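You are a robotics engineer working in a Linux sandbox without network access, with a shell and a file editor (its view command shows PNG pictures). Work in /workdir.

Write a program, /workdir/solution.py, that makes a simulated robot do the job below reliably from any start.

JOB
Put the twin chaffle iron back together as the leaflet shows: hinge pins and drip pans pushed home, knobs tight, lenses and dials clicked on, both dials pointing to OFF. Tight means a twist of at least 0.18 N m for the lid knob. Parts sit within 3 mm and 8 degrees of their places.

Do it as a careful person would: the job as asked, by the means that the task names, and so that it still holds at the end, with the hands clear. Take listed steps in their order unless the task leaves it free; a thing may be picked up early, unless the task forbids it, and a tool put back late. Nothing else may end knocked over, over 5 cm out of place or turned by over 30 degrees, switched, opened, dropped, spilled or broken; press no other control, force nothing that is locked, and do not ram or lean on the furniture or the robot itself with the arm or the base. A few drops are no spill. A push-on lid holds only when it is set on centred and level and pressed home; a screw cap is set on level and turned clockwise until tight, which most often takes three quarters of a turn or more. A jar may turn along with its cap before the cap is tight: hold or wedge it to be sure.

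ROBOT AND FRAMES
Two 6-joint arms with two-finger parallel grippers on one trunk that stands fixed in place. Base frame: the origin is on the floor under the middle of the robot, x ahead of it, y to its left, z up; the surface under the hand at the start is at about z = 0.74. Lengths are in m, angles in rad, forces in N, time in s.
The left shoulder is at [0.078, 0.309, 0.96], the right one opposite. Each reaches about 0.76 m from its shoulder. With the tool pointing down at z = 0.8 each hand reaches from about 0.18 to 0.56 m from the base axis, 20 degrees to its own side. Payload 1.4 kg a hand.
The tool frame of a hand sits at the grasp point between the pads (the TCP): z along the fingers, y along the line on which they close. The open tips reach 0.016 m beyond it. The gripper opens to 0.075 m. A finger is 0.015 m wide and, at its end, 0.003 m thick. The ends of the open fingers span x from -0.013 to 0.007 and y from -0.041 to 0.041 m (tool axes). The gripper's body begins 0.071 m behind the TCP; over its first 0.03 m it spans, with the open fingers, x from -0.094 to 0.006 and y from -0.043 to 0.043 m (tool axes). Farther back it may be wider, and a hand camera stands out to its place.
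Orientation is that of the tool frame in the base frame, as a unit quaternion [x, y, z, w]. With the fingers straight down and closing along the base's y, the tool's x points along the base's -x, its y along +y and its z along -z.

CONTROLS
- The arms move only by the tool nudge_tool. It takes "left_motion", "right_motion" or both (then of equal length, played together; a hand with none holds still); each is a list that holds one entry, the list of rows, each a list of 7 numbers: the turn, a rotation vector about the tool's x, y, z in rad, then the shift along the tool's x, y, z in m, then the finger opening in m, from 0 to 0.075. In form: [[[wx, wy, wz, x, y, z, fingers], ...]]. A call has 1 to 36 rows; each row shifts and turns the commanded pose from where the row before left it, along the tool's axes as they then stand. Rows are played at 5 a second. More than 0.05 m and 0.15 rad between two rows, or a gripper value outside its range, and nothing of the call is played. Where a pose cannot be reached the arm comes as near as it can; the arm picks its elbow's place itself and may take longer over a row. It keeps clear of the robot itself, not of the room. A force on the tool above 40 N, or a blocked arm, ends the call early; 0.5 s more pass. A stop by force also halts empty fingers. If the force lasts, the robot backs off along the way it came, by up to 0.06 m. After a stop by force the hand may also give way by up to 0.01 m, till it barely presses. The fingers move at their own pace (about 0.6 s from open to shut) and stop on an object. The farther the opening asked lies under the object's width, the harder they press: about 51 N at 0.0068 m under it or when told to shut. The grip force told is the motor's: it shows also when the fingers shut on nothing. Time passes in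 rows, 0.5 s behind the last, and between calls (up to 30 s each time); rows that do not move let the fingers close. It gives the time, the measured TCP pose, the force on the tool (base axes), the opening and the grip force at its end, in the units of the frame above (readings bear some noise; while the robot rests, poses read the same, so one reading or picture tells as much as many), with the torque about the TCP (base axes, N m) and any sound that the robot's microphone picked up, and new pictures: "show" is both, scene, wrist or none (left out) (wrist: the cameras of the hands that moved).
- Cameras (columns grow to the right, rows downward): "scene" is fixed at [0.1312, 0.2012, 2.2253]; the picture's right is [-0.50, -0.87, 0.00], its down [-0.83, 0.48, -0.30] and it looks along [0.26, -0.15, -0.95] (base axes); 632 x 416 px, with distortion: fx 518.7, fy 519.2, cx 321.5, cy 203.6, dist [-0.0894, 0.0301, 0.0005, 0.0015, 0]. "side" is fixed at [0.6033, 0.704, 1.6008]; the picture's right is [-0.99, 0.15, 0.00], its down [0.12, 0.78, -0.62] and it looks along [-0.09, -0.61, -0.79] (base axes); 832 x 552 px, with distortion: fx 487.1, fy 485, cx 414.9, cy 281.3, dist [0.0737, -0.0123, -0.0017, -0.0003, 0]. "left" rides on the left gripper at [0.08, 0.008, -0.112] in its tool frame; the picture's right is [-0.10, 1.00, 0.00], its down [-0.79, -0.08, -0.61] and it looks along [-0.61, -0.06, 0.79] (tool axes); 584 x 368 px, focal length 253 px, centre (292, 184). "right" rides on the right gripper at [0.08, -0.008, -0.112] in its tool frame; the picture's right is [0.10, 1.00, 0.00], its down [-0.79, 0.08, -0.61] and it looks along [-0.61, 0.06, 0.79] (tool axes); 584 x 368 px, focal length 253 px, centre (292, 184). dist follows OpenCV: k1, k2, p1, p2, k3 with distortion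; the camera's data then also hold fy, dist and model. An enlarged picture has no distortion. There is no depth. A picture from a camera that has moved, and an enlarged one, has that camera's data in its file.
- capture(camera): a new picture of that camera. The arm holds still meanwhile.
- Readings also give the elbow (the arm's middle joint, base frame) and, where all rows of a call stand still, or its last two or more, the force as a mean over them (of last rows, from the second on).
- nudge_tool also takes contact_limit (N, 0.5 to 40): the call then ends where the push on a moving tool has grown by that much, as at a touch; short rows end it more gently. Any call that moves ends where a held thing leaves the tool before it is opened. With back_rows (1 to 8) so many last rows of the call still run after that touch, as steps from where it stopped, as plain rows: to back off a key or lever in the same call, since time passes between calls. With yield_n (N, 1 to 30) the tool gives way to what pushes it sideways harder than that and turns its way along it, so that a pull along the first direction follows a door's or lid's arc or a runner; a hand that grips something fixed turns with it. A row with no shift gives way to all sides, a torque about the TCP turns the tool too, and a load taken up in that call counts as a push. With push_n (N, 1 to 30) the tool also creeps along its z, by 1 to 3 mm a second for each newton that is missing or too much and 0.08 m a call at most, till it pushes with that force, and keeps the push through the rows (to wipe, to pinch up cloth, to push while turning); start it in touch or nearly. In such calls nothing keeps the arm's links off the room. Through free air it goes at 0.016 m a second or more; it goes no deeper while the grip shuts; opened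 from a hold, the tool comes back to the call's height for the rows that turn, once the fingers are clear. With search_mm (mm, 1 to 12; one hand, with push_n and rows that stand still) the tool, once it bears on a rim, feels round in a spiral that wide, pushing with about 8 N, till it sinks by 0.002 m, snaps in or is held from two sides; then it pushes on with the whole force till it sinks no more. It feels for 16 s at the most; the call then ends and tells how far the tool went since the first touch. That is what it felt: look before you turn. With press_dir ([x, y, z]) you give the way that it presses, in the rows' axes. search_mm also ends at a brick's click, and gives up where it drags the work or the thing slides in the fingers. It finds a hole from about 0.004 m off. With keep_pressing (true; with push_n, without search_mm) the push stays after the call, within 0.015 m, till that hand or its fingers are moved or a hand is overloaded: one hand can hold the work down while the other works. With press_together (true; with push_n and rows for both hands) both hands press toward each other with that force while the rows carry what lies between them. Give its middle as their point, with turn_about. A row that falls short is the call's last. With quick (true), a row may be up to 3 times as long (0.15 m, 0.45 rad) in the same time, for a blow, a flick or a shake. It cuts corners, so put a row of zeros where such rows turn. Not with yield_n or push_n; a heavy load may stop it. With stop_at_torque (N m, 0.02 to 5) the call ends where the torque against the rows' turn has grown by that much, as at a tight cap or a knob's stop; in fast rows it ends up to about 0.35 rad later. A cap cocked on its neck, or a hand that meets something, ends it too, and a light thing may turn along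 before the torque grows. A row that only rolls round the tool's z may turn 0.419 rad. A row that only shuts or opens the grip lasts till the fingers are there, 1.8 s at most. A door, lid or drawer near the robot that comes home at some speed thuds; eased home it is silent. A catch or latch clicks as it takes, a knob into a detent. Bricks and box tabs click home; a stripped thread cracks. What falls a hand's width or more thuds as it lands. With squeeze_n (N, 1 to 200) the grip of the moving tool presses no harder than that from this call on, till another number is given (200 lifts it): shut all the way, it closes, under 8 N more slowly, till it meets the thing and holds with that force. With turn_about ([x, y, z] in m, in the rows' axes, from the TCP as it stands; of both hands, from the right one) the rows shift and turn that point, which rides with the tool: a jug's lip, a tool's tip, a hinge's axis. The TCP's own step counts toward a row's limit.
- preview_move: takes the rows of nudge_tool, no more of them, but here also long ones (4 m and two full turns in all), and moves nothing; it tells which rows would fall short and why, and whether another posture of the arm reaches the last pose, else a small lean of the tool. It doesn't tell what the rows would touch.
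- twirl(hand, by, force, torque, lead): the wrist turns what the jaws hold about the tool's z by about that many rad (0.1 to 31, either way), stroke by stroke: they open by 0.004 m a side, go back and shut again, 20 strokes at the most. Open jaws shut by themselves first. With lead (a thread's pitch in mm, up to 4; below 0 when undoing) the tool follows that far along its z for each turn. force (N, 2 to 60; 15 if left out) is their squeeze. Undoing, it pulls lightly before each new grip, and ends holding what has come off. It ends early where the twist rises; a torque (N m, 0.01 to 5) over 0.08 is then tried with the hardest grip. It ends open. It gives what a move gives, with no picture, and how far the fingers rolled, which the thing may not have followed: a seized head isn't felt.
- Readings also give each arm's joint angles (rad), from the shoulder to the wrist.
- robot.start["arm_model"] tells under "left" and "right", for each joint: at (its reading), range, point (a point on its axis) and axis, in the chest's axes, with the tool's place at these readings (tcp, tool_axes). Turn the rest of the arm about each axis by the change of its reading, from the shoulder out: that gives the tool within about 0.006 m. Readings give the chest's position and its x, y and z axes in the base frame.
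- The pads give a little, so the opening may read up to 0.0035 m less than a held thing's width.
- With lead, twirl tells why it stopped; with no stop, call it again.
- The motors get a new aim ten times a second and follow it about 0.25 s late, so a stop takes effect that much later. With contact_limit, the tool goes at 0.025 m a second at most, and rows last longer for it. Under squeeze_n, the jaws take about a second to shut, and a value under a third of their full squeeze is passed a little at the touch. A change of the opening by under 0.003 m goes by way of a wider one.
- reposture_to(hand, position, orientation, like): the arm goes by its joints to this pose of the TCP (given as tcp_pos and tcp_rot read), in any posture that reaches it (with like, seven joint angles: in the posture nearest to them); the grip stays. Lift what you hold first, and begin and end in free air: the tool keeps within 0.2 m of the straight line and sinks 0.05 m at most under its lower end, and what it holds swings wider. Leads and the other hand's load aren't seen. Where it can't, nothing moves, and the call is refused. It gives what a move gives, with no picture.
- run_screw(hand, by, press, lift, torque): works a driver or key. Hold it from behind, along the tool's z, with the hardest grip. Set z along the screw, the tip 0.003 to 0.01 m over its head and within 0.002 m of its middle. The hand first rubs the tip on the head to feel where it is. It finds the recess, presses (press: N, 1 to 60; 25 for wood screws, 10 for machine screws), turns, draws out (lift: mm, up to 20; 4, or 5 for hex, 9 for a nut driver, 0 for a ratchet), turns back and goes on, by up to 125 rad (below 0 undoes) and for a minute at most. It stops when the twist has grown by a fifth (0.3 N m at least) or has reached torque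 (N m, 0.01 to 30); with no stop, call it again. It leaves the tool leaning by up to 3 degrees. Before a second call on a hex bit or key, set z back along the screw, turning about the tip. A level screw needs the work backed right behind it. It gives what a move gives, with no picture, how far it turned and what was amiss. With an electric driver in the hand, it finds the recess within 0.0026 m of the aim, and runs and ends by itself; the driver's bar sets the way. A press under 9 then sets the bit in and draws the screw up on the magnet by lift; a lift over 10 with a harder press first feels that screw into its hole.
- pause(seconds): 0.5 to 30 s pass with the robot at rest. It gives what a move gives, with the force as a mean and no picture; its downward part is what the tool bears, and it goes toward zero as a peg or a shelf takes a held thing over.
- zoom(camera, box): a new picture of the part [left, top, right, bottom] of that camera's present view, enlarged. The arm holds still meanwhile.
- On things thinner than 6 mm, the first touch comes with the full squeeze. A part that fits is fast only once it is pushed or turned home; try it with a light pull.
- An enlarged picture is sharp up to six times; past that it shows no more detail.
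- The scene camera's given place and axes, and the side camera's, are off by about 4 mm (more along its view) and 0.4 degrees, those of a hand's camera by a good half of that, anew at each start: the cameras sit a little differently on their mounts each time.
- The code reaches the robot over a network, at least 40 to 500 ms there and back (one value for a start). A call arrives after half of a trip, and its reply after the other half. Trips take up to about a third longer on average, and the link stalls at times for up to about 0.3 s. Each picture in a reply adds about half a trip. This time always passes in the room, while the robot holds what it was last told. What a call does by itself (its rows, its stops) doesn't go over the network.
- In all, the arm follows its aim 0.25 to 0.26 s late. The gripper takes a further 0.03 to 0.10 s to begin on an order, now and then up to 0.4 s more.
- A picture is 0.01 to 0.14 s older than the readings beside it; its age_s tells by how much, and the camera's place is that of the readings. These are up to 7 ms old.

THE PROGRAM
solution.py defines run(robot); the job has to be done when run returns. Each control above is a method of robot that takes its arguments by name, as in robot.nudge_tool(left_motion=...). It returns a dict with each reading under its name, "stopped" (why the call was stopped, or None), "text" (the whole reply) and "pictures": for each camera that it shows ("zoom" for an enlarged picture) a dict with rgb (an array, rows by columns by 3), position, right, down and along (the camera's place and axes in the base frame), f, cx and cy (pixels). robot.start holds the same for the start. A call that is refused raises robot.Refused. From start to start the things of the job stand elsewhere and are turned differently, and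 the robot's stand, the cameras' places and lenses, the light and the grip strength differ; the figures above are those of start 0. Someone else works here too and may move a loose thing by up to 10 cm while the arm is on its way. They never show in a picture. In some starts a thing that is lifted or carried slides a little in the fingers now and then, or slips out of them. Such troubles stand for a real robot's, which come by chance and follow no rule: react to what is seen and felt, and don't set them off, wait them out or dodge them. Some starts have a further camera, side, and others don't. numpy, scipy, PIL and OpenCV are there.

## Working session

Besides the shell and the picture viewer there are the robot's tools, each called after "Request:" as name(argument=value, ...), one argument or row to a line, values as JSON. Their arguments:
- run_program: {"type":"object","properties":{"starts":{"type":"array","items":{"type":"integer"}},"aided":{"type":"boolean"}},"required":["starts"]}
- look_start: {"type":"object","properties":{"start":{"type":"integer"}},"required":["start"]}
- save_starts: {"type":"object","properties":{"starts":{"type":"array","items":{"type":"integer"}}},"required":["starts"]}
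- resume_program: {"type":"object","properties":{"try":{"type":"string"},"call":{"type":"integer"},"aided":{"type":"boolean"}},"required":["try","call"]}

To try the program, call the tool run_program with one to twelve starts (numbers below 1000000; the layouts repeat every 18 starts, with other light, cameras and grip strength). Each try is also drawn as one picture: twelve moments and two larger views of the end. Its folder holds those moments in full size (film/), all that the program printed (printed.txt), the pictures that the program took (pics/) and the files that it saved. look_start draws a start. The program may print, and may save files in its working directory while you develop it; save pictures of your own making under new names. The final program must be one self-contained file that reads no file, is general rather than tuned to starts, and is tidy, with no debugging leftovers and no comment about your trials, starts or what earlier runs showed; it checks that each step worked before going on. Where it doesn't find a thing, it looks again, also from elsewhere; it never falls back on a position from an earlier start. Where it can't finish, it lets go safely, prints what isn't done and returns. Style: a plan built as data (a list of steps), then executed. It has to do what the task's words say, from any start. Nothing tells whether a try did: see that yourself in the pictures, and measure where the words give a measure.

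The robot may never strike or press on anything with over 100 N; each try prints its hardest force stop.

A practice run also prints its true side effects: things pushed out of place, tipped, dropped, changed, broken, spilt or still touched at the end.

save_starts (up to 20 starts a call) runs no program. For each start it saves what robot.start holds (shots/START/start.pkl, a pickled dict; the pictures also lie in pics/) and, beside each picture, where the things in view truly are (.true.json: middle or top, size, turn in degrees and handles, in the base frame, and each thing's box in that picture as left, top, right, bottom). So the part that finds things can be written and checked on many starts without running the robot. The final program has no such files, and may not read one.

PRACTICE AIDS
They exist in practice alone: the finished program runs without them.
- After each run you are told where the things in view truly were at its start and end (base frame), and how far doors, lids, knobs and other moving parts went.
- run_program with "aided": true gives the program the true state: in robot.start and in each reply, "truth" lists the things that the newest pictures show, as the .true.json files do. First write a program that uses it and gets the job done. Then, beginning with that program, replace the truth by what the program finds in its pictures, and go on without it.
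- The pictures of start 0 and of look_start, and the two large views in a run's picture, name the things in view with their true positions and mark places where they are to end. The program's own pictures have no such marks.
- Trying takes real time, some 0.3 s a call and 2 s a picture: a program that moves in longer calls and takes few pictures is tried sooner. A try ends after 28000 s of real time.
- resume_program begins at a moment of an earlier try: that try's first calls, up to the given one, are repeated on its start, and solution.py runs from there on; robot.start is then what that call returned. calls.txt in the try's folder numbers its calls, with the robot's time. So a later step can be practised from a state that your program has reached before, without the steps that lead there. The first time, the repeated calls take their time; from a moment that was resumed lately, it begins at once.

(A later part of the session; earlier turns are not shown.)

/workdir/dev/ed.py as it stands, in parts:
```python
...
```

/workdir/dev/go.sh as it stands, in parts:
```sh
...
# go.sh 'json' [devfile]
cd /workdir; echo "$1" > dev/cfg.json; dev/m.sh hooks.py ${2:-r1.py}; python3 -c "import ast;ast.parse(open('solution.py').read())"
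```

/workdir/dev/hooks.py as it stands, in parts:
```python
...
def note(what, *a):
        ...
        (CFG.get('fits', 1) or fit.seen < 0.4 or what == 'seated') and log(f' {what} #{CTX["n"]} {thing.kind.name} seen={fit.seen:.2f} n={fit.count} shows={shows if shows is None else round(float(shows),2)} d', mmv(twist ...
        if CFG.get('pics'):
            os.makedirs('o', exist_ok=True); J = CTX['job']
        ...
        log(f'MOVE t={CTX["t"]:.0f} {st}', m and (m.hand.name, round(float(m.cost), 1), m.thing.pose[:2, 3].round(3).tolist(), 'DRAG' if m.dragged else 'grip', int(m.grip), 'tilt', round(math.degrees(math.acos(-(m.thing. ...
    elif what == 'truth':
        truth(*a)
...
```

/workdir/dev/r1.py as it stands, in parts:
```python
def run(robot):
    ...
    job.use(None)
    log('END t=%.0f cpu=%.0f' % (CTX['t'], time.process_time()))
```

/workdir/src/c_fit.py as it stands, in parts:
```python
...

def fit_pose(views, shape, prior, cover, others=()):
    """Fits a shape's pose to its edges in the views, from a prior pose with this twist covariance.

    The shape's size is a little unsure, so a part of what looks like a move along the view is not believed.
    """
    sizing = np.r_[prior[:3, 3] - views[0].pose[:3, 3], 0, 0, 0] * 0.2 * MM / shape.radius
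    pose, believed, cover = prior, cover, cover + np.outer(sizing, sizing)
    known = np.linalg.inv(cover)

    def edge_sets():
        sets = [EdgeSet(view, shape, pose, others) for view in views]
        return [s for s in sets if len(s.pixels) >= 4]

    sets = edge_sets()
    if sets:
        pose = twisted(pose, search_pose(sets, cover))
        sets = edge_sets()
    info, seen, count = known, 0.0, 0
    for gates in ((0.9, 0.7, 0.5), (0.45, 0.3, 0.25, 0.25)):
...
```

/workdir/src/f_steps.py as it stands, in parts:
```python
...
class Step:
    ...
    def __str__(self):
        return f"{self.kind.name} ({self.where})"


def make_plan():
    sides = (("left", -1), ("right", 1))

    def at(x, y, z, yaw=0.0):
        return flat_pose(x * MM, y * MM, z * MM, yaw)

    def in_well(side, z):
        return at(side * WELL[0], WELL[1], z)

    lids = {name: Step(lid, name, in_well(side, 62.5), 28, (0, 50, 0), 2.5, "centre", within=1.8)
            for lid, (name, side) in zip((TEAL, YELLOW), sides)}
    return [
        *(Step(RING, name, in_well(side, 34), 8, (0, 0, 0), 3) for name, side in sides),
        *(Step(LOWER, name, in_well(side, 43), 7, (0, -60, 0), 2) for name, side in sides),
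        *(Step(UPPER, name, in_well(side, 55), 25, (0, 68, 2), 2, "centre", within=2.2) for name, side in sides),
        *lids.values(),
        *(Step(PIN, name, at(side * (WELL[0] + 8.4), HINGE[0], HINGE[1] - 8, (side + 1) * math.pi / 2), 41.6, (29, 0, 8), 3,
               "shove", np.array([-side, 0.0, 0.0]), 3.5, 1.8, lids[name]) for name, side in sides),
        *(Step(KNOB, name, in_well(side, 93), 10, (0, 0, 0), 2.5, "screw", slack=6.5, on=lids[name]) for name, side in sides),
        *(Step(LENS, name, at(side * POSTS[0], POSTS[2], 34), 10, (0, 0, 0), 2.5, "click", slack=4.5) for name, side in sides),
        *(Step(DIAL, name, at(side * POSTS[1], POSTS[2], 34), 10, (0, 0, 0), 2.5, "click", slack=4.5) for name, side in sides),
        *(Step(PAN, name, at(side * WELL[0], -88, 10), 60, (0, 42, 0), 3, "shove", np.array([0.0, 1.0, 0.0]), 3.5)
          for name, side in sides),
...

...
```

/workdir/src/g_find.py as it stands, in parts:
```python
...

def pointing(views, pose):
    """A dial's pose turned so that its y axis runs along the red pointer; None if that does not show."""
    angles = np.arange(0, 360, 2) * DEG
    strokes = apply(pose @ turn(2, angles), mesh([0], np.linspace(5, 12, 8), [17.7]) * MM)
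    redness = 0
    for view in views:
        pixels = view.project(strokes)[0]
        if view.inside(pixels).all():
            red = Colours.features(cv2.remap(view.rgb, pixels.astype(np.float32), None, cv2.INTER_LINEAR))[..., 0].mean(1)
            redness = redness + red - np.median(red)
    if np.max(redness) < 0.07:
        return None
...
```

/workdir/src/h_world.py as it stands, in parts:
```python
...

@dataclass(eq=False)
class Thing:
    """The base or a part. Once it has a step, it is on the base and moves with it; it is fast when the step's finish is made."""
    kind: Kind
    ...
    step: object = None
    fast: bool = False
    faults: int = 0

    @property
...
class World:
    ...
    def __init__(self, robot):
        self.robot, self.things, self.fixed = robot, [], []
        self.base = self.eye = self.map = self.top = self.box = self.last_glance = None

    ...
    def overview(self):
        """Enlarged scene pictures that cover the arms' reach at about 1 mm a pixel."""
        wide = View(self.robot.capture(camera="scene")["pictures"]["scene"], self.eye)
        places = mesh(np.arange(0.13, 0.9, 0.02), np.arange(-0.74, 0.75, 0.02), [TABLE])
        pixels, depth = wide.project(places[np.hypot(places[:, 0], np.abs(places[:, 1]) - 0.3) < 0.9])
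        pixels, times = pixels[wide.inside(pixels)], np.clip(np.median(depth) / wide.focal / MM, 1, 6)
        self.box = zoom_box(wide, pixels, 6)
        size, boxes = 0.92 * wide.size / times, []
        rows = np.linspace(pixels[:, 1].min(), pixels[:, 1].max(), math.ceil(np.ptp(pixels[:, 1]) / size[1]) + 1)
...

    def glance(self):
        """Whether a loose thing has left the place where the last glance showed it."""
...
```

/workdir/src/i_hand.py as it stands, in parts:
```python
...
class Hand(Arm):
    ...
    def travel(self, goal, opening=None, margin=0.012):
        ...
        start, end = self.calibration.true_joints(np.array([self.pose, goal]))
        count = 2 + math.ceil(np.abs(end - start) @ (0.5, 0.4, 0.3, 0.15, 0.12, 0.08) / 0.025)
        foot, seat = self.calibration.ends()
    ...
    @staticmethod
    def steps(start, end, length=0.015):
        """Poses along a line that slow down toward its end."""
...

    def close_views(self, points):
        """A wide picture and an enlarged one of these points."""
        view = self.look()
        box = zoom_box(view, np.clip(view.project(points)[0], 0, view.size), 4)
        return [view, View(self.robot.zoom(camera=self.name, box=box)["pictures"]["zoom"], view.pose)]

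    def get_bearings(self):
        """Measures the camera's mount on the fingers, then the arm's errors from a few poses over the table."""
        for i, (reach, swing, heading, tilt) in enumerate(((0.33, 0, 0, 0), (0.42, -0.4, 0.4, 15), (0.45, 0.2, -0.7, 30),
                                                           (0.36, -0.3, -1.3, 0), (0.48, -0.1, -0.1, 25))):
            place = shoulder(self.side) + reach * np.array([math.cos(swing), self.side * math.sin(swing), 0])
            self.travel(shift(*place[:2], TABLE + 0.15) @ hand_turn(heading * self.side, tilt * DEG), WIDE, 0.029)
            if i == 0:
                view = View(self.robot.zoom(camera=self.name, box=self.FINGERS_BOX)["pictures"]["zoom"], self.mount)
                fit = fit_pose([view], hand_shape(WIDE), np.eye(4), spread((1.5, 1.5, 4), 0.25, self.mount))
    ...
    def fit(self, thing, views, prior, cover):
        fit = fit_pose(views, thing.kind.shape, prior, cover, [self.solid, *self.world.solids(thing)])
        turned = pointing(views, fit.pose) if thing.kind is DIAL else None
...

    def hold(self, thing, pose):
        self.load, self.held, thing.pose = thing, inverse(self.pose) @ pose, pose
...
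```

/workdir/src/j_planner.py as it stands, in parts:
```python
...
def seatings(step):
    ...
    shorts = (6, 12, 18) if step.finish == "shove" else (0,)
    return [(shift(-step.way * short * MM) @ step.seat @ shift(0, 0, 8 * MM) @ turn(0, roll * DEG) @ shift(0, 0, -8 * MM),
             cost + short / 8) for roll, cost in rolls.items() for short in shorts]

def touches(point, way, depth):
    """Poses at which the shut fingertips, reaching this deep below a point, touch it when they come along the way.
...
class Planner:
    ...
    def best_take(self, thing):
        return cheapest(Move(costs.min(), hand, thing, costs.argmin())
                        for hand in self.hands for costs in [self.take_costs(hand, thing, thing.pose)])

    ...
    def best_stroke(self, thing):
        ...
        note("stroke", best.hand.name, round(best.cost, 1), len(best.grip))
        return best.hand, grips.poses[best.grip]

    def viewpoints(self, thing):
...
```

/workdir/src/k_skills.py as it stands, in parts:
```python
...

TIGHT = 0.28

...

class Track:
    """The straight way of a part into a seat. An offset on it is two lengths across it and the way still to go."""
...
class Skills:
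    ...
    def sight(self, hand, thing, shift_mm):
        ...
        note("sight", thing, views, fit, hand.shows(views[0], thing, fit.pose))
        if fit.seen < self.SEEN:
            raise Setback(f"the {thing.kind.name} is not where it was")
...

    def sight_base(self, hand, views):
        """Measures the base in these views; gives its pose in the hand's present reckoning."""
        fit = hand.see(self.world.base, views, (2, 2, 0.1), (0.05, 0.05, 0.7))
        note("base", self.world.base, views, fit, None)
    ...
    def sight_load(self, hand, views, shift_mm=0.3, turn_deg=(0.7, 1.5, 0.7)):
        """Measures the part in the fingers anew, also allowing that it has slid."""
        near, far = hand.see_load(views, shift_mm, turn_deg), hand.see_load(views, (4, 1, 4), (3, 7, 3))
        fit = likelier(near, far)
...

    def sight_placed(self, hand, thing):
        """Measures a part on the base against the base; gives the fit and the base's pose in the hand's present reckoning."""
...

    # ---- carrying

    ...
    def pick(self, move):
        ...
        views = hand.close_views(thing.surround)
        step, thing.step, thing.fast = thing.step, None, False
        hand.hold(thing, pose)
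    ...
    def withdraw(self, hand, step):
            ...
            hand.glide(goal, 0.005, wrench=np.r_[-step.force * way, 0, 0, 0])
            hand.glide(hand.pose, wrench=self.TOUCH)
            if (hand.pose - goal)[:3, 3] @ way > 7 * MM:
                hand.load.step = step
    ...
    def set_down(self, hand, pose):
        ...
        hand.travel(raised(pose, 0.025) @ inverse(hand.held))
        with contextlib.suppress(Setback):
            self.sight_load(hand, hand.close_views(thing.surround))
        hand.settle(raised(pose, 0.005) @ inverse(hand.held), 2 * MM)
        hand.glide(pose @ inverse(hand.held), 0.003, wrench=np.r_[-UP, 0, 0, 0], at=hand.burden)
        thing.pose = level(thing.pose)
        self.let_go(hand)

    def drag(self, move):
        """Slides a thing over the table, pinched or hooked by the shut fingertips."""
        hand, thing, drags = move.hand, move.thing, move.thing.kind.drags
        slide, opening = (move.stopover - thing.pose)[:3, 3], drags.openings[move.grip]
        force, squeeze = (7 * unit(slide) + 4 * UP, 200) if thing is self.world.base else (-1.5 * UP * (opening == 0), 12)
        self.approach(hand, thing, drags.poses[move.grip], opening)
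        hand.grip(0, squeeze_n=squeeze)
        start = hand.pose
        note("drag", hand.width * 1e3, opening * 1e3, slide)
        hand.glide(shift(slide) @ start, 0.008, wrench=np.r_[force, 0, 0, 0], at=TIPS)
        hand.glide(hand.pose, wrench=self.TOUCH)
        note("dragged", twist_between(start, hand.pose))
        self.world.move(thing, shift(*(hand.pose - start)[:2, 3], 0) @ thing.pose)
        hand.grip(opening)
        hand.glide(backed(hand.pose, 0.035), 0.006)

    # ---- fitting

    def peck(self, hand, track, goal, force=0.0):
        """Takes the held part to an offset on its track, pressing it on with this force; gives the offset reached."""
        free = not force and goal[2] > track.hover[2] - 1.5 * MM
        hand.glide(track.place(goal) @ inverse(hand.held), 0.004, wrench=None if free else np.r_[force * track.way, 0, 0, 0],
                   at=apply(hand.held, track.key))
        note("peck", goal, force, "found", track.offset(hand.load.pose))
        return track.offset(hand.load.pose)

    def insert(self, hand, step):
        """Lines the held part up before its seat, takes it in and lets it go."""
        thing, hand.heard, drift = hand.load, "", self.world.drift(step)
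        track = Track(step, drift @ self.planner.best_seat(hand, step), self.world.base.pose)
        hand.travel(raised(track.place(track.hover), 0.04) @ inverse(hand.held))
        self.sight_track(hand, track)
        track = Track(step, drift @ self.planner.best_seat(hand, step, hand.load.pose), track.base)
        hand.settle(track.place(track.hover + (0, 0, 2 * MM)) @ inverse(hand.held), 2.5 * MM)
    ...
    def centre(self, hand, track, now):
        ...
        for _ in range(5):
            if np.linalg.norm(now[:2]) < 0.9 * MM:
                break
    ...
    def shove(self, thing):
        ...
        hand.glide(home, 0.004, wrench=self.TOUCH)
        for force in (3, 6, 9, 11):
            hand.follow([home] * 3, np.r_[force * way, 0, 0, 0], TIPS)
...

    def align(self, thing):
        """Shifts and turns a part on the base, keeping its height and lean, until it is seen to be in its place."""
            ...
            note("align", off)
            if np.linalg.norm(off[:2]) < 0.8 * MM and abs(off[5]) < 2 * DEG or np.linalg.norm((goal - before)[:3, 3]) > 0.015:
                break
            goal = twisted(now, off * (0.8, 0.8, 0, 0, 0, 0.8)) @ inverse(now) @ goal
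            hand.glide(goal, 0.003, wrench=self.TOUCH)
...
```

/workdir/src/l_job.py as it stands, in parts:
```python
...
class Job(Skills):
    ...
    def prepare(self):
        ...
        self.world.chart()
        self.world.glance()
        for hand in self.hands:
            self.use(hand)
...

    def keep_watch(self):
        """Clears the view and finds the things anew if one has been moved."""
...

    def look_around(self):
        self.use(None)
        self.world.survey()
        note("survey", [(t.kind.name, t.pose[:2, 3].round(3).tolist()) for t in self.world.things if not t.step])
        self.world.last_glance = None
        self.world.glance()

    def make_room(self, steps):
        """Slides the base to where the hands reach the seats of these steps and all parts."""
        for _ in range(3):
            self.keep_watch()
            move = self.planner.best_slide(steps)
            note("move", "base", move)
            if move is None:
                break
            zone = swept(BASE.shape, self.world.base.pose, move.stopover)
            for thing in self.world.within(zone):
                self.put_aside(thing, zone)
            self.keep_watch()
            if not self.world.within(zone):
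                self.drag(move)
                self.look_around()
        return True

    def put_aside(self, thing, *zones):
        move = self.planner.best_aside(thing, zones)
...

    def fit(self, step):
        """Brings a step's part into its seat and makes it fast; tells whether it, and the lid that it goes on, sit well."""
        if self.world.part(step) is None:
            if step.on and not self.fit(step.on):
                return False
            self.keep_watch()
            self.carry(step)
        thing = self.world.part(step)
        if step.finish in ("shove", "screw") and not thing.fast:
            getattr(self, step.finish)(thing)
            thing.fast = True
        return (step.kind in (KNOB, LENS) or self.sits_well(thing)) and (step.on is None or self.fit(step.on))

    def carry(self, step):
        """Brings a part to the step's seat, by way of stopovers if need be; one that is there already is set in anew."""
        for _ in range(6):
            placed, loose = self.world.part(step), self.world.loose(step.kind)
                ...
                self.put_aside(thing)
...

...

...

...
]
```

```bash
cd /workdir/dev; cat > /tmp/edit2.py <<'EOF'
from ed import *
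# fit: size doubt by the visible piece
between('c_fit.py', 'def fit_pose(', '''    if sets:
        pose = twisted(pose, search_pose''', '''def fit_pose(views, shape, prior, cover, others=()):
    """Fits a shape's pose to its edges in the views, from a prior pose with this twist covariance.

    The shape's size is a little unsure, the more so the less of it shows, so a part of what looks like a move
    along the view is not believed.
    """
    def edge_sets():
        sets = [EdgeSet(view, shape, pose, others) for view in views]
        return [s for s in sets if len(s.pixels) >= 4]

    pose = prior
    sets = edge_sets()
    showing = np.vstack([s.local for s in sets] or [shape.hull])
    extent = np.clip(2.0 * showing.std(0).max(), 0.4 * shape.radius, shape.radius)
    sizing = np.r_[apply(prior, showing.mean(0)) - views[0].pose[:3, 3], 0, 0, 0] * 0.2 * MM * shape.radius / extent ** 2
    believed, cover = cover, cover + np.outer(sizing, sizing)
    known = np.linalg.inv(cover)
''')
between('g_find.py', 'def pointing(', '    if np.max(redness)', '''def pointing(views, pose):
    """A dial's pose turned so that its y axis runs along the red pointer; None if no view shows that from above."""
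    angles = np.arange(0, 360, 2) * DEG
    strokes = apply(pose @ turn(2, angles), mesh([0], np.linspace(5, 12, 8), [17.7]) * MM)
    redness = 0
    for view in views:
        pixels = view.project(strokes)[0]
        if view.inside(pixels).all() and unit(view.pose[:3, 3] - strokes[0, 0]) @ pose[:3, 2] > 0.64:
            red = Colours.features(cv2.remap(view.rgb, pixels.astype(np.float32), None, cv2.INTER_LINEAR))[..., 0].mean(1)
            redness = redness + red - np.median(red)
''')

# steps
sub('f_steps.py', '''        return f"{self.kind.name} ({self.where})"
''', '''        return f"{self.kind.name} ({self.where})"

    def short_of(self, length, roll):
        """The pose of a pin or a pan that has this far to go and is rolled about its way."""
        return shift(-self.way * length) @ self.seat @ shift(AXLE) @ turn(0, roll) @ shift(-AXLE)

    def guided(self, pose):
        """A measured pose of the part, set right by what its seat allows."""
        lying = inverse(self.seat) @ pose
        if self.finish == "shove":
            roll = wrap(6 * math.atan2(lying[2, 1], lying[1, 1])) / 6
            return self.short_of((apply(self.seat, AXLE) - apply(pose, AXLE)) @ self.way, roll * (self.kind is PIN))
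        if self.finish == "centre":
            return pose @ turn(2, lying[0, 3] / ((HINGE[0] - WELL[1]) * MM) - yaw_of(lying))
        return self.seat @ turn(2, yaw_of(lying)) if self.finish == "click" else pose

    def leeway(self, base, pose, widely):
        """The covariance of a part's pose in this seat, before it is looked at."""
        along = np.abs(self.way)
        if self.finish == "shove":
            cover = spread(0.6 + (3 + 4 * widely) * along, 0.7 + 15 * along * (self.kind is PIN), base)
            return carried(cover, apply(pose, AXLE), pose[:3, 3])
        return spread(0.7, 1, base) if self.finish == "click" else spread(2 + 3 * widely + 2 * along, 3 + 2 * widely, base)
''')
sub('f_steps.py', '''@dataclass(eq=False)
class Step:''', '''AXLE = np.array([0, 0, 8 * MM])


@dataclass(eq=False)
class Step:''')
sub('f_steps.py', '3.5, 1.8, lids[name])', '3.5, 2.2, lids[name])')
sub('f_steps.py', 'np.array([0.0, 1.0, 0.0]), 3.5)', 'np.array([0.0, 1.0, 0.0]), 3.5, 2.2)')
between('j_planner.py', '''    return [(shift(-step.way * short * MM)''', '''def touches''', '''    return [(raised(step.short_of(short * MM, roll * DEG), MM * (step.kind is PAN)), cost + short / 8)
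            for roll, cost in rolls.items() for short in shorts]


''')

# world
sub('h_world.py', '''it is fast when the step's finish is made."""''', '''it is fast when the step's finish is made."""''')
sub('h_world.py', '''    fast: bool = False
''', '''    fast: bool = False
    checked: bool = False
''')
sub('h_world.py', 'self.base = self.eye = self.map = self.top = self.box = self.last_glance = None', 'self.base = self.eye = self.map = self.top = self.wide = None')
sub('h_world.py', '''        wide = View(self.robot.capture(camera="scene")["pictures"]["scene"], self.eye)
''', '''        self.wide = wide = View(self.robot.capture(camera="scene")["pictures"]["scene"], self.eye)
''')
sub('h_world.py', '''        self.box = zoom_box(wide, pixels, 6)
''', '')
between('h_world.py', '''    def glance(self):''', None, '''    def close_views(self, points):
        """Enlarged scene pictures of the base and of these points."""
        boxes = [zoom_box(self.wide, self.wide.project(shown)[0], 6) for shown in (self.base.surround, points)]
        return [View(self.robot.zoom(camera="scene", box=box)["pictures"]["zoom"], self.eye) for box in boxes]

    def see(self, thing, views, shift_mm, turn_deg):
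        return self.fit(thing, views, thing.pose, spread(shift_mm, turn_deg))

    def fit(self, thing, views, prior, cover, *hiding):
        fit = fit_pose(views, thing.kind.shape, prior, cover, [*hiding, *self.solids(thing)])
        turned = pointing(views, fit.pose) if thing.kind is DIAL else None
        fit.pose = fit.pose if turned is None else turned
        return fit
''')
between('i_hand.py', '''        fit = fit_pose(views, thing.kind.shape, prior, cover, [self.solid''', '''    def hold(''', '''        return self.world.fit(thing, views, prior, cover, self.solid)

''')
sub('i_hand.py', '(0.5, 0.4, 0.3, 0.15, 0.12, 0.08) / 0.025)', '(0.5, 0.4, 0.3, 0.15, 0.12, 0.08) / 0.034)')
sub('i_hand.py', 'def steps(start, end, length=0.015):', 'def steps(start, end, length=0.018):')

# skills
between('k_skills.py', 'TIGHT = 0.28', 'class Track:', '''TIGHT = 0.26


def likeliest(fitting):
    """The fit near what was expected or, if that is poor and a wider search does clearly better, the fit from that."""
    near = fitting(False)
    far = fitting(True) if near.seen < 0.62 else near
    if far.seen > 1.2 * near.seen + 0.03: note("wide", near.seen, far.seen, twist_between(near.pose, far.pose))
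    return far if far.seen > 1.2 * near.seen + 0.03 else near


''')
between('k_skills.py', '''        near, far = hand.see_load''', '''        if fit.seen < self.SEEN:''', '''        fit = likeliest(lambda widely: hand.see_load(views, *(((4, 1, 4), (3, 7, 3)) if widely else (shift_mm, turn_deg))))
        note("load", hand.load, views, fit, None)
''')
between('k_skills.py', '''    def sight_placed(''', '''    # ---- carrying''', '''    def sight_placed(self, eye, thing):
        """Measures a part on the base against the base; gives the fit and the base's pose in the eye's present reckoning."""
        step, views = thing.step, eye.close_views(thing.surround)
        base = self.sight_base(eye, views)
        prior = base @ step.guided(inverse(self.world.base.pose) @ thing.pose)
        fit = likeliest(lambda widely: eye.fit(thing, views, prior, step.leeway(base, prior, widely)))
        note("seated", thing, views, fit, None)
        if fit.seen < self.SEEN:
            raise Setback(f"the {step} does not show in its place")
        fit.pose = base @ step.guided(inverse(base) @ fit.pose)
        self.world.move(thing, self.world.base.pose @ inverse(base) @ fit.pose)
        return fit, base

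''')
sub('k_skills.py', '''    def sight_base(self, hand, views):
        """Measures the base in these views; gives its pose in the hand's present reckoning."""
        fit = hand.see(''', '''    def sight_base(self, eye, views):
        """Measures the base in the views of an eye, a hand or the world's scene camera; gives its pose in that eye's reckoning."""
        fit = eye.see(''')
sub('k_skills.py', 'step, thing.step, thing.fast = thing.step, None, False', 'step, thing.step, thing.fast, thing.checked = thing.step, None, False, False')
between('k_skills.py', '''        start = hand.pose
        note("drag"''', '''        hand.glide(hand.pose, wrench=self.TOUCH)
        note("dragged"''', '''        start, lead = hand.pose, np.zeros(3)
        note("drag", hand.width * 1e3, opening * 1e3, slide)
        for _ in range(3):
            hand.glide(shift(slide + lead) @ start, 0.01, wrench=np.r_[force, 0, 0, 0], at=TIPS)
            short = (slide - (hand.pose - start)[:3, 3]) * (1, 1, 0)
            note("short", short)
            if np.linalg.norm(short) < 8 * MM:
                break
            lead = np.clip(lead + short, -0.04, 0.04)
''')
sub('k_skills.py', 'if np.linalg.norm(now[:2]) < 0.9 * MM:', 'if np.linalg.norm(now[:2]) < 1.1 * MM:')
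between('k_skills.py', '''        for force in (3, 6, 9, 11):''', '''    def align(self''', '''        with contextlib.suppress(Setback):
            for force in (3, 6, 9, 12)[:3 + (thing.faults > 0)]:
                hand.follow([home] * 3, np.r_[force * way, 0, 0, 0], TIPS)
                note("shove", force, (apply(hand.pose, TIPS) - apply(home, TIPS)) @ base[:3, :3])
                if (apply(hand.pose, TIPS) - apply(home, TIPS)) @ way > (4 + force) * MM:
                    break
        hand.follow([home] * 2, self.TOUCH)
        thing.pose = shift(np.clip((apply(hand.pose, TIPS) - apply(start, TIPS)) @ way - 8 * MM, 0, distance) * way) @ thing.pose
        hand.glide(shift(-10 * MM * way) @ home, 0.006, wrench=self.TOUCH)
        hand.glide(raised(hand.pose, 0.035))

    def screw(self, thing):
        """Turns a knob clockwise by long strokes with a light squeeze and, once it resists, by short ones with a harder squeeze.

        The first stroke is made with open fingers, to tell the twist from the joints' friction.
        """
        hand, grips = self.planner.best_stroke(thing)
        wide, yaw = thing.kind.grips.widths[0] + 4 * PLAY, yaw_of(thing.pose)

        def aim():
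            fit, base = self.sight_placed(hand, thing)
            return flat_pose(*fit.pose[:2, 3], (base @ thing.step.seat)[2, 3] + 2 * MM, yaw) @ grips

        def stroke(tools, squeeze):
            hand.follow([tool for tool in tools[::-1] if np.linalg.norm(tool - tools[0]) < np.linalg.norm(hand.pose - tools[0])] + [tools[0]])
            if np.linalg.norm(apply(hand.pose, TIPS) - apply(tools[0], TIPS)) > 2 * MM:
                hand.settle(tools[0], 1.5 * MM)
            if squeeze:
                hand.grip(0, squeeze_n=squeeze)
                if hand.width < 0.02:
                    raise Setback(f"the fingers did not close on the {thing.step}")
            hand.follow([twisted(tools[int(i)], i % 1 * twist_between(tools[int(i)], tools[math.ceil(i)]))
                         for i in np.linspace(0, len(tools) - 1, int(1.4 * len(tools)) + 2)[1:]],
                        np.r_[-1.5 * UP * (squeeze > 0), 0, 0, 0], inverse(grips[0])[:3, 3])
            moment = hand.reply[hand.name + "_moment"][2]
            note("turn", squeeze, moment, hand.width * 1e3, twist_between(tools[-1], hand.pose), hand.reply[hand.name + "_wrist_force"])
            hand.grip(wide)
            return moment

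        self.use(hand)
        hand.travel(backed(thing.pose @ grips[0], 0.035), wide)
        tools = aim()
        hand.settle(tools[0], 1.5 * MM)
        idle, twists, squeeze = stroke(tools, 0), [0.0], 0
        while sum(twist > TIGHT for twist in twists) < 2:
            if len(twists) * len(grips) > 400:
                raise Setback(f"the {thing.step} does not get tight")
            if twists[-1] < 0.1:
                squeeze = 14
                twists.append(stroke(tools, squeeze) - idle)
            else:
                tools, squeeze = aim(), np.clip(squeeze + 8 * (twists[-1] < 1.15 * TIGHT), 25, 46).item()
                twists.append(stroke(tools[-4:], squeeze) - idle)
        hand.glide(backed(hand.pose, 0.035), 0.006)

''')
sub('k_skills.py', '''            goal = twisted(now, off * (0.8, 0.8, 0, 0, 0, 0.8)) @ inverse(now) @ goal''', '''            goal = place @ inverse(now) @ goal''')
sub('k_skills.py', 'or np.linalg.norm((goal - before)[:3, 3]) > 0.015:', 'or np.linalg.norm((goal - before)[:3, 3]) > 0.02:')

# job
sub('l_job.py', '''        self.world.glance()
        for hand''', '''        for hand''')
between('l_job.py', '''    def keep_watch(self):''', '''    def put_aside(''', '''    def look_around(self):
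        self.use(None)
        self.world.survey()
        note("survey", [(t.kind.name, t.pose[:2, 3].round(3).tolist()) for t in self.world.things if not t.step])

    def make_room(self, steps):
        """Slides the base to where the hands reach the seats of these steps and all parts."""
        for _ in range(3):
            move = self.planner.best_slide(steps)
            note("move", "base", move)
            if move is None:
                break
            zone = swept(BASE.shape, self.world.base.pose, move.stopover)
            for thing in self.world.within(zone):
                self.put_aside(thing, zone)
            self.look_around()
            if not self.world.within(zone):
                self.drag(move)
                self.look_around()
                if np.linalg.norm((self.world.base.pose - move.stopover)[:2, 3]) < 0.015:
                    break
        return True

''')
between('l_job.py', '''    def fit(self, step):''', '''    def carry(''', '''    def fit(self, step):
        """Brings a step's part into its seat and makes it fast; tells whether it, and the lid that it goes on, sit well."""
        if self.world.part(step) is None:
            if step.on and not self.fit(step.on):
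                return False
            self.carry(step)
        thing = self.world.part(step)
        if step.finish in ("shove", "screw") and not thing.fast:
            if step.on:
                self.world.part(step.on).checked = False
            getattr(self, step.finish)(thing)
            thing.fast = True
        if step.on and not self.fit(step.on):
            return False
        thing.checked = thing.checked or step.kind in (KNOB, LENS) or self.sits_well(thing)
        return thing.checked

    def review(self, steps):
        """Looks at the parts of these steps from above, and more closely at any that seems amiss."""
        self.use(None)
        self.world.survey()
        for thing in filter(None, map(self.world.part, steps)):
            thing.checked = False
            with contextlib.suppress(Setback):
                thing.checked = self.judge(self.world, thing) == "well"
        return all(self.fit(step) for step in steps)

''')
between('l_job.py', '''        fault, riders = self.fault(thing)''', '''        note("FAULT"''', '''        fault, riders = self.inspect(thing), self.world.riders(thing)
        if fault == "well":
            return True
''')
between('l_job.py', '''    def fault(self, thing):''', '''    def recover(''', '''    def judge(self, eye, thing):
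        """Whether a part sits "well", "aside" or "high"; None if this eye cannot tell."""
        fit, base = self.sight_placed(eye, thing)
        lying = inverse(base @ thing.step.seat) @ fit.pose
        off, tilt = (apply(lying, AXLE) - AXLE) / MM, tilt_of(lying) * (thing.kind is not PIN)
        yaw, doubt = yaw_of(lying) * (thing.kind.repeat > 0), np.sqrt(np.diag(fit.cover)[:2]).max()
        note("offset", thing.kind.name, getattr(eye, "name", "scene"), off * MM, round(tilt / DEG, 1), round(yaw / DEG, 1), round(doubt / MM, 1))
        if doubt > MM:
            return None
        if abs(off[2]) > 2.6 or tilt > 5 * DEG:
            return "high"
        return "aside" if np.linalg.norm(off[:2]) > thing.step.within or abs(yaw) > 4.5 * DEG else "well"

    def eyes(self, thing):
        """Brings one eye after the other to where it sees a part; a dial's pointer is read by the scene camera."""
        if thing.kind is DIAL:
            self.use(None)
            yield from [self.world] * 2
        yield from [hand for hand in self.hands if np.linalg.norm((hand.pose - thing.pose)[:3, 3]) < 0.16]
        for hand, pose in itertools.islice(self.planner.viewpoints(thing), 3):
            self.use(hand)
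            hand.travel(pose, 0.06)
            yield hand

    def inspect(self, thing):
        """The verdict on a part on the base; a fault is confirmed from a second side."""
        step, verdicts = thing.step, []
        for eye in self.eyes(thing):
            with contextlib.suppress(Setback):
                verdicts += filter(None, [self.judge(eye, thing)])
            if "well" in verdicts or len(verdicts) > 1:
                break
        if not verdicts:
            thing.step = step if thing.fast or self.world.riders(thing) else None
            raise Setback(f"the {step} does not show in its place")
        return verdicts[-1]

''')
sub('l_job.py', '''for step in PLAN[2:]),
]''', '''for step in PLAN[2:]),
    Task("look the iron over", Job.review, ([step for step in PLAN if step.kind in (TEAL, YELLOW, PIN, DIAL, PAN)],)),
]''')
EOF
PYTHONPATH=. python3 /tmp/edit2.py; cd ..; grep -n "radius" src/b_shape_core.py | head; grep -n "def raised" -r src; sed -n 60,66p src/a_geom.py
```

```text
4:def around(radius, z, count, x=0.0, y=0.0):
6:    return np.c_[x + radius * np.cos(angle), y + radius * np.sin(angle), np.full(count, z)]
27:    def radius(self):
63:    def circle(self, centre, radius, weight=1.0, axis=2):
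64:        count = max(8, round(2 * math.pi * radius / self.spacing))
67:        self.mark(np.array(centre) + radius * radial, np.cross(np.eye(3)[axis], radial), weight)
69:    def barrel(self, start, end, radius, end_radius=None, weight=1.0):
73:        self.barrels.append((ends, radius * MM, (radius if end_radius is None else end_radius) * MM, weight, count))
75:    def rounded(self, centre, radius, fillet, weight=1.0):
77:        count = max(8, round(2 * math.pi * (radius + abs(fillet)) / self.spacing))
src/i_hand.py:8:def raised(pose, height):
    return out


def shift(x, y=None, z=None):
    out = np.eye(4)
    out[:3, 3] = x if y is None else (x, y, z)
    return out
```

```bash
cd /workdir/dev; cat > /tmp/edit3.py <<'EOF'
from ed import *
sub('j_planner.py', '''        return best.hand, grips.poses[best.grip]
''', '''        span = (len(best.grip) - 1) * 10
        return best.hand, turn(2, -np.linspace(0, span, math.ceil(span / 7.4) + 1) * DEG) @ grips.poses[best.grip[0]]
''')
between('k_skills.py', '''            hand.follow([twisted(tools[int(i)]''', '''            moment =''', '''            hand.follow(tools, np.r_[-1.5 * UP * (squeeze > 0), 0, 0, 0], inverse(grips[0])[:3, 3])
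''')
sub('k_skills.py', 'stroke(tools[-4:], squeeze)', 'stroke(tools[-5:], squeeze)')
sub('k_skills.py', 'len(twists) * len(grips) > 400', 'len(twists) * len(grips) > 500')
sub('l_job.py', '''        self.use(None)
        self.world.survey()
        for thing in filter''', '''        self.use(None)
        for thing in filter''')
between('l_job.py', '''        if self.world.part(step) is None:
            if step.on''', '''        if step.on and not self.fit(step.on):
            return False
        thing.checked''', '''        thing = self.world.part(step)
        if step.on and not (thing and thing.fast):
            if thing is None and not self.fit(step.on):
                return False
            self.world.part(step.on).checked = False
        thing = thing or self.carry(step)
        if step.finish in ("shove", "screw") and not thing.fast:
            getattr(self, step.finish)(thing)
            thing.fast = True
''')
sub('l_job.py', '''                return self.insert(move.hand, step)
''', '''                self.insert(move.hand, step)
                return move.thing
''')
s=open('hooks.py').read()
s=s.replace("if CFG.get('pics'):","if CFG.get('pics') and (CFG['pics'] > 1 or what == 'seated' or fit.seen < 0.5):")
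s=s.replace("""    elif what == 'truth':""","""    elif what == 'survey':
        log('  survey', ' '.join('%s(%.0f,%.0f)' % (n.split()[-1], p[0] * 1e3, p[1] * 1e3) for n, p in a[0]))
        if CTX['robot'].start.get('truth'):
            CTX['robot'].capture(camera='scene')
            P = np.array([apply(t.pose, 0.5 * (t.kind.shape.hull.min(0) + t.kind.shape.hull.max(0))) for t in CTX['job'].world.things])
            for t in CTX['truth']:
                if np.linalg.norm(P - t['centre'], axis=1).min() > 0.008 or (t['tilt'] > 4 and 'pin' not in t['name']): log('  TRUTH-ODD', t['name'], t['centre'], 'yaw', t['yaw'], 'tilt', t['tilt'])
    elif what == 'truth':""")
open('hooks.py','w').write(s)
s=open('r1.py').read()
s=s.replace("    log('END t=%.0f cpu=%.0f' % (CTX['t'], time.process_time()))","    truth()\n    import resource\n    log('END t=%.0f cpu=%.0f mem=%d' % (CTX['t'], time.process_time(), resource.getrusage(0).ru_maxrss / 1e3))")
open('r1.py','w').write(s)
EOF
PYTHONPATH=. python3 /tmp/edit3.py; cd ..; dev/go.sh '{"fits":0,"pics":1}'; python3 -m pyflakes solution.py 2>&1 | head; cat > /tmp/t1.py <<'EOF'
import sys; sys.path.insert(0,'/workdir')
import os; os.chdir('/tmp')
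from solution import *
for st in PLAN[4:]:
    p=twisted(st.seat,np.r_[0.002,0.003,0.001,0.2*(st.kind is PIN),0.01,0.05])
    g=st.guided(p); print(st, mmv(twist_between(st.seat,g)), np.sqrt(np.diag(st.leeway(np.eye(4),g,False))).round(4)*1e3)
EOF
python3 /tmp/t1.py; cat dev/sh0.py | head -20
```

```text
python3.13: No module named pyflakes
upper plate (left) [ 2.   3.   1.  -0.   0.6  1.5] [ 2.   2.   4.  52.4 52.4 52.4]
upper plate (right) [ 2.   3.   1.  -0.   0.6  1.5] [ 2.   2.   4.  52.4 52.4 52.4]
teal lid (left) [ 2.   3.   1.  -0.   0.6  1.5] [ 2.   2.   4.  52.4 52.4 52.4]
yellow lid (right) [ 2.   3.   1.  -0.   0.6  1.5] [ 2.   2.   4.  52.4 52.4 52.4]
hinge pin (left) [ 2.1  1.6  0.2 11.5  0.   0. ] [  3.6   2.2   0.7 274.   12.2  12.2]
hinge pin (right) [ 2.1  1.6  0.2 11.5 -0.  -0. ] [  3.6   2.2   0.7 274.   12.2  12.2]
lid knob (left) [2.  3.  1.  0.  0.6 2.9] [ 2.   2.   4.  52.4 52.4 52.4]
lid knob (right) [2.  3.  1.  0.  0.6 2.9] [ 2.   2.   4.  52.4 52.4 52.4]
lamp lens (left) [0.  0.  0.  0.  0.  2.9] [ 0.7  0.7  0.7 17.5 17.5 17.5]
lamp lens (right) [0.  0.  0.  0.  0.  2.9] [ 0.7  0.7  0.7 17.5 17.5 17.5]
heat dial (left) [0.  0.  0.  0.  0.  2.9] [ 0.7  0.7  0.7 17.5 17.5 17.5]
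heat dial (right) [0.  0.  0.  0.  0.  2.9] [ 0.7  0.7  0.7 17.5 17.5 17.5]
drip pan (left) [0. 3. 0. 0. 0. 0.] [ 0.6  3.6  0.6 12.2 12.2 12.2]
drip pan (right) [0. 3. 0. 0. 0. 0.] [ 0.6  3.6  0.6 12.2 12.2 12.2]
import sys,glob,os
os.environ['OMP_NUM_THREADS']='1'; os.environ['OPENBLAS_NUM_THREADS']='1'
exec(compile(''.join(open(f).read() for f in sorted(glob.glob('/workdir/src/[a-y]_*.py'))),'/workdir/solution.py','exec'))
import pickle,time
from PIL import Image
np.set_printoptions(precision=3,suppress=True,linewidth=170)
exec(open('/workdir/dev/tools.py').read())
```

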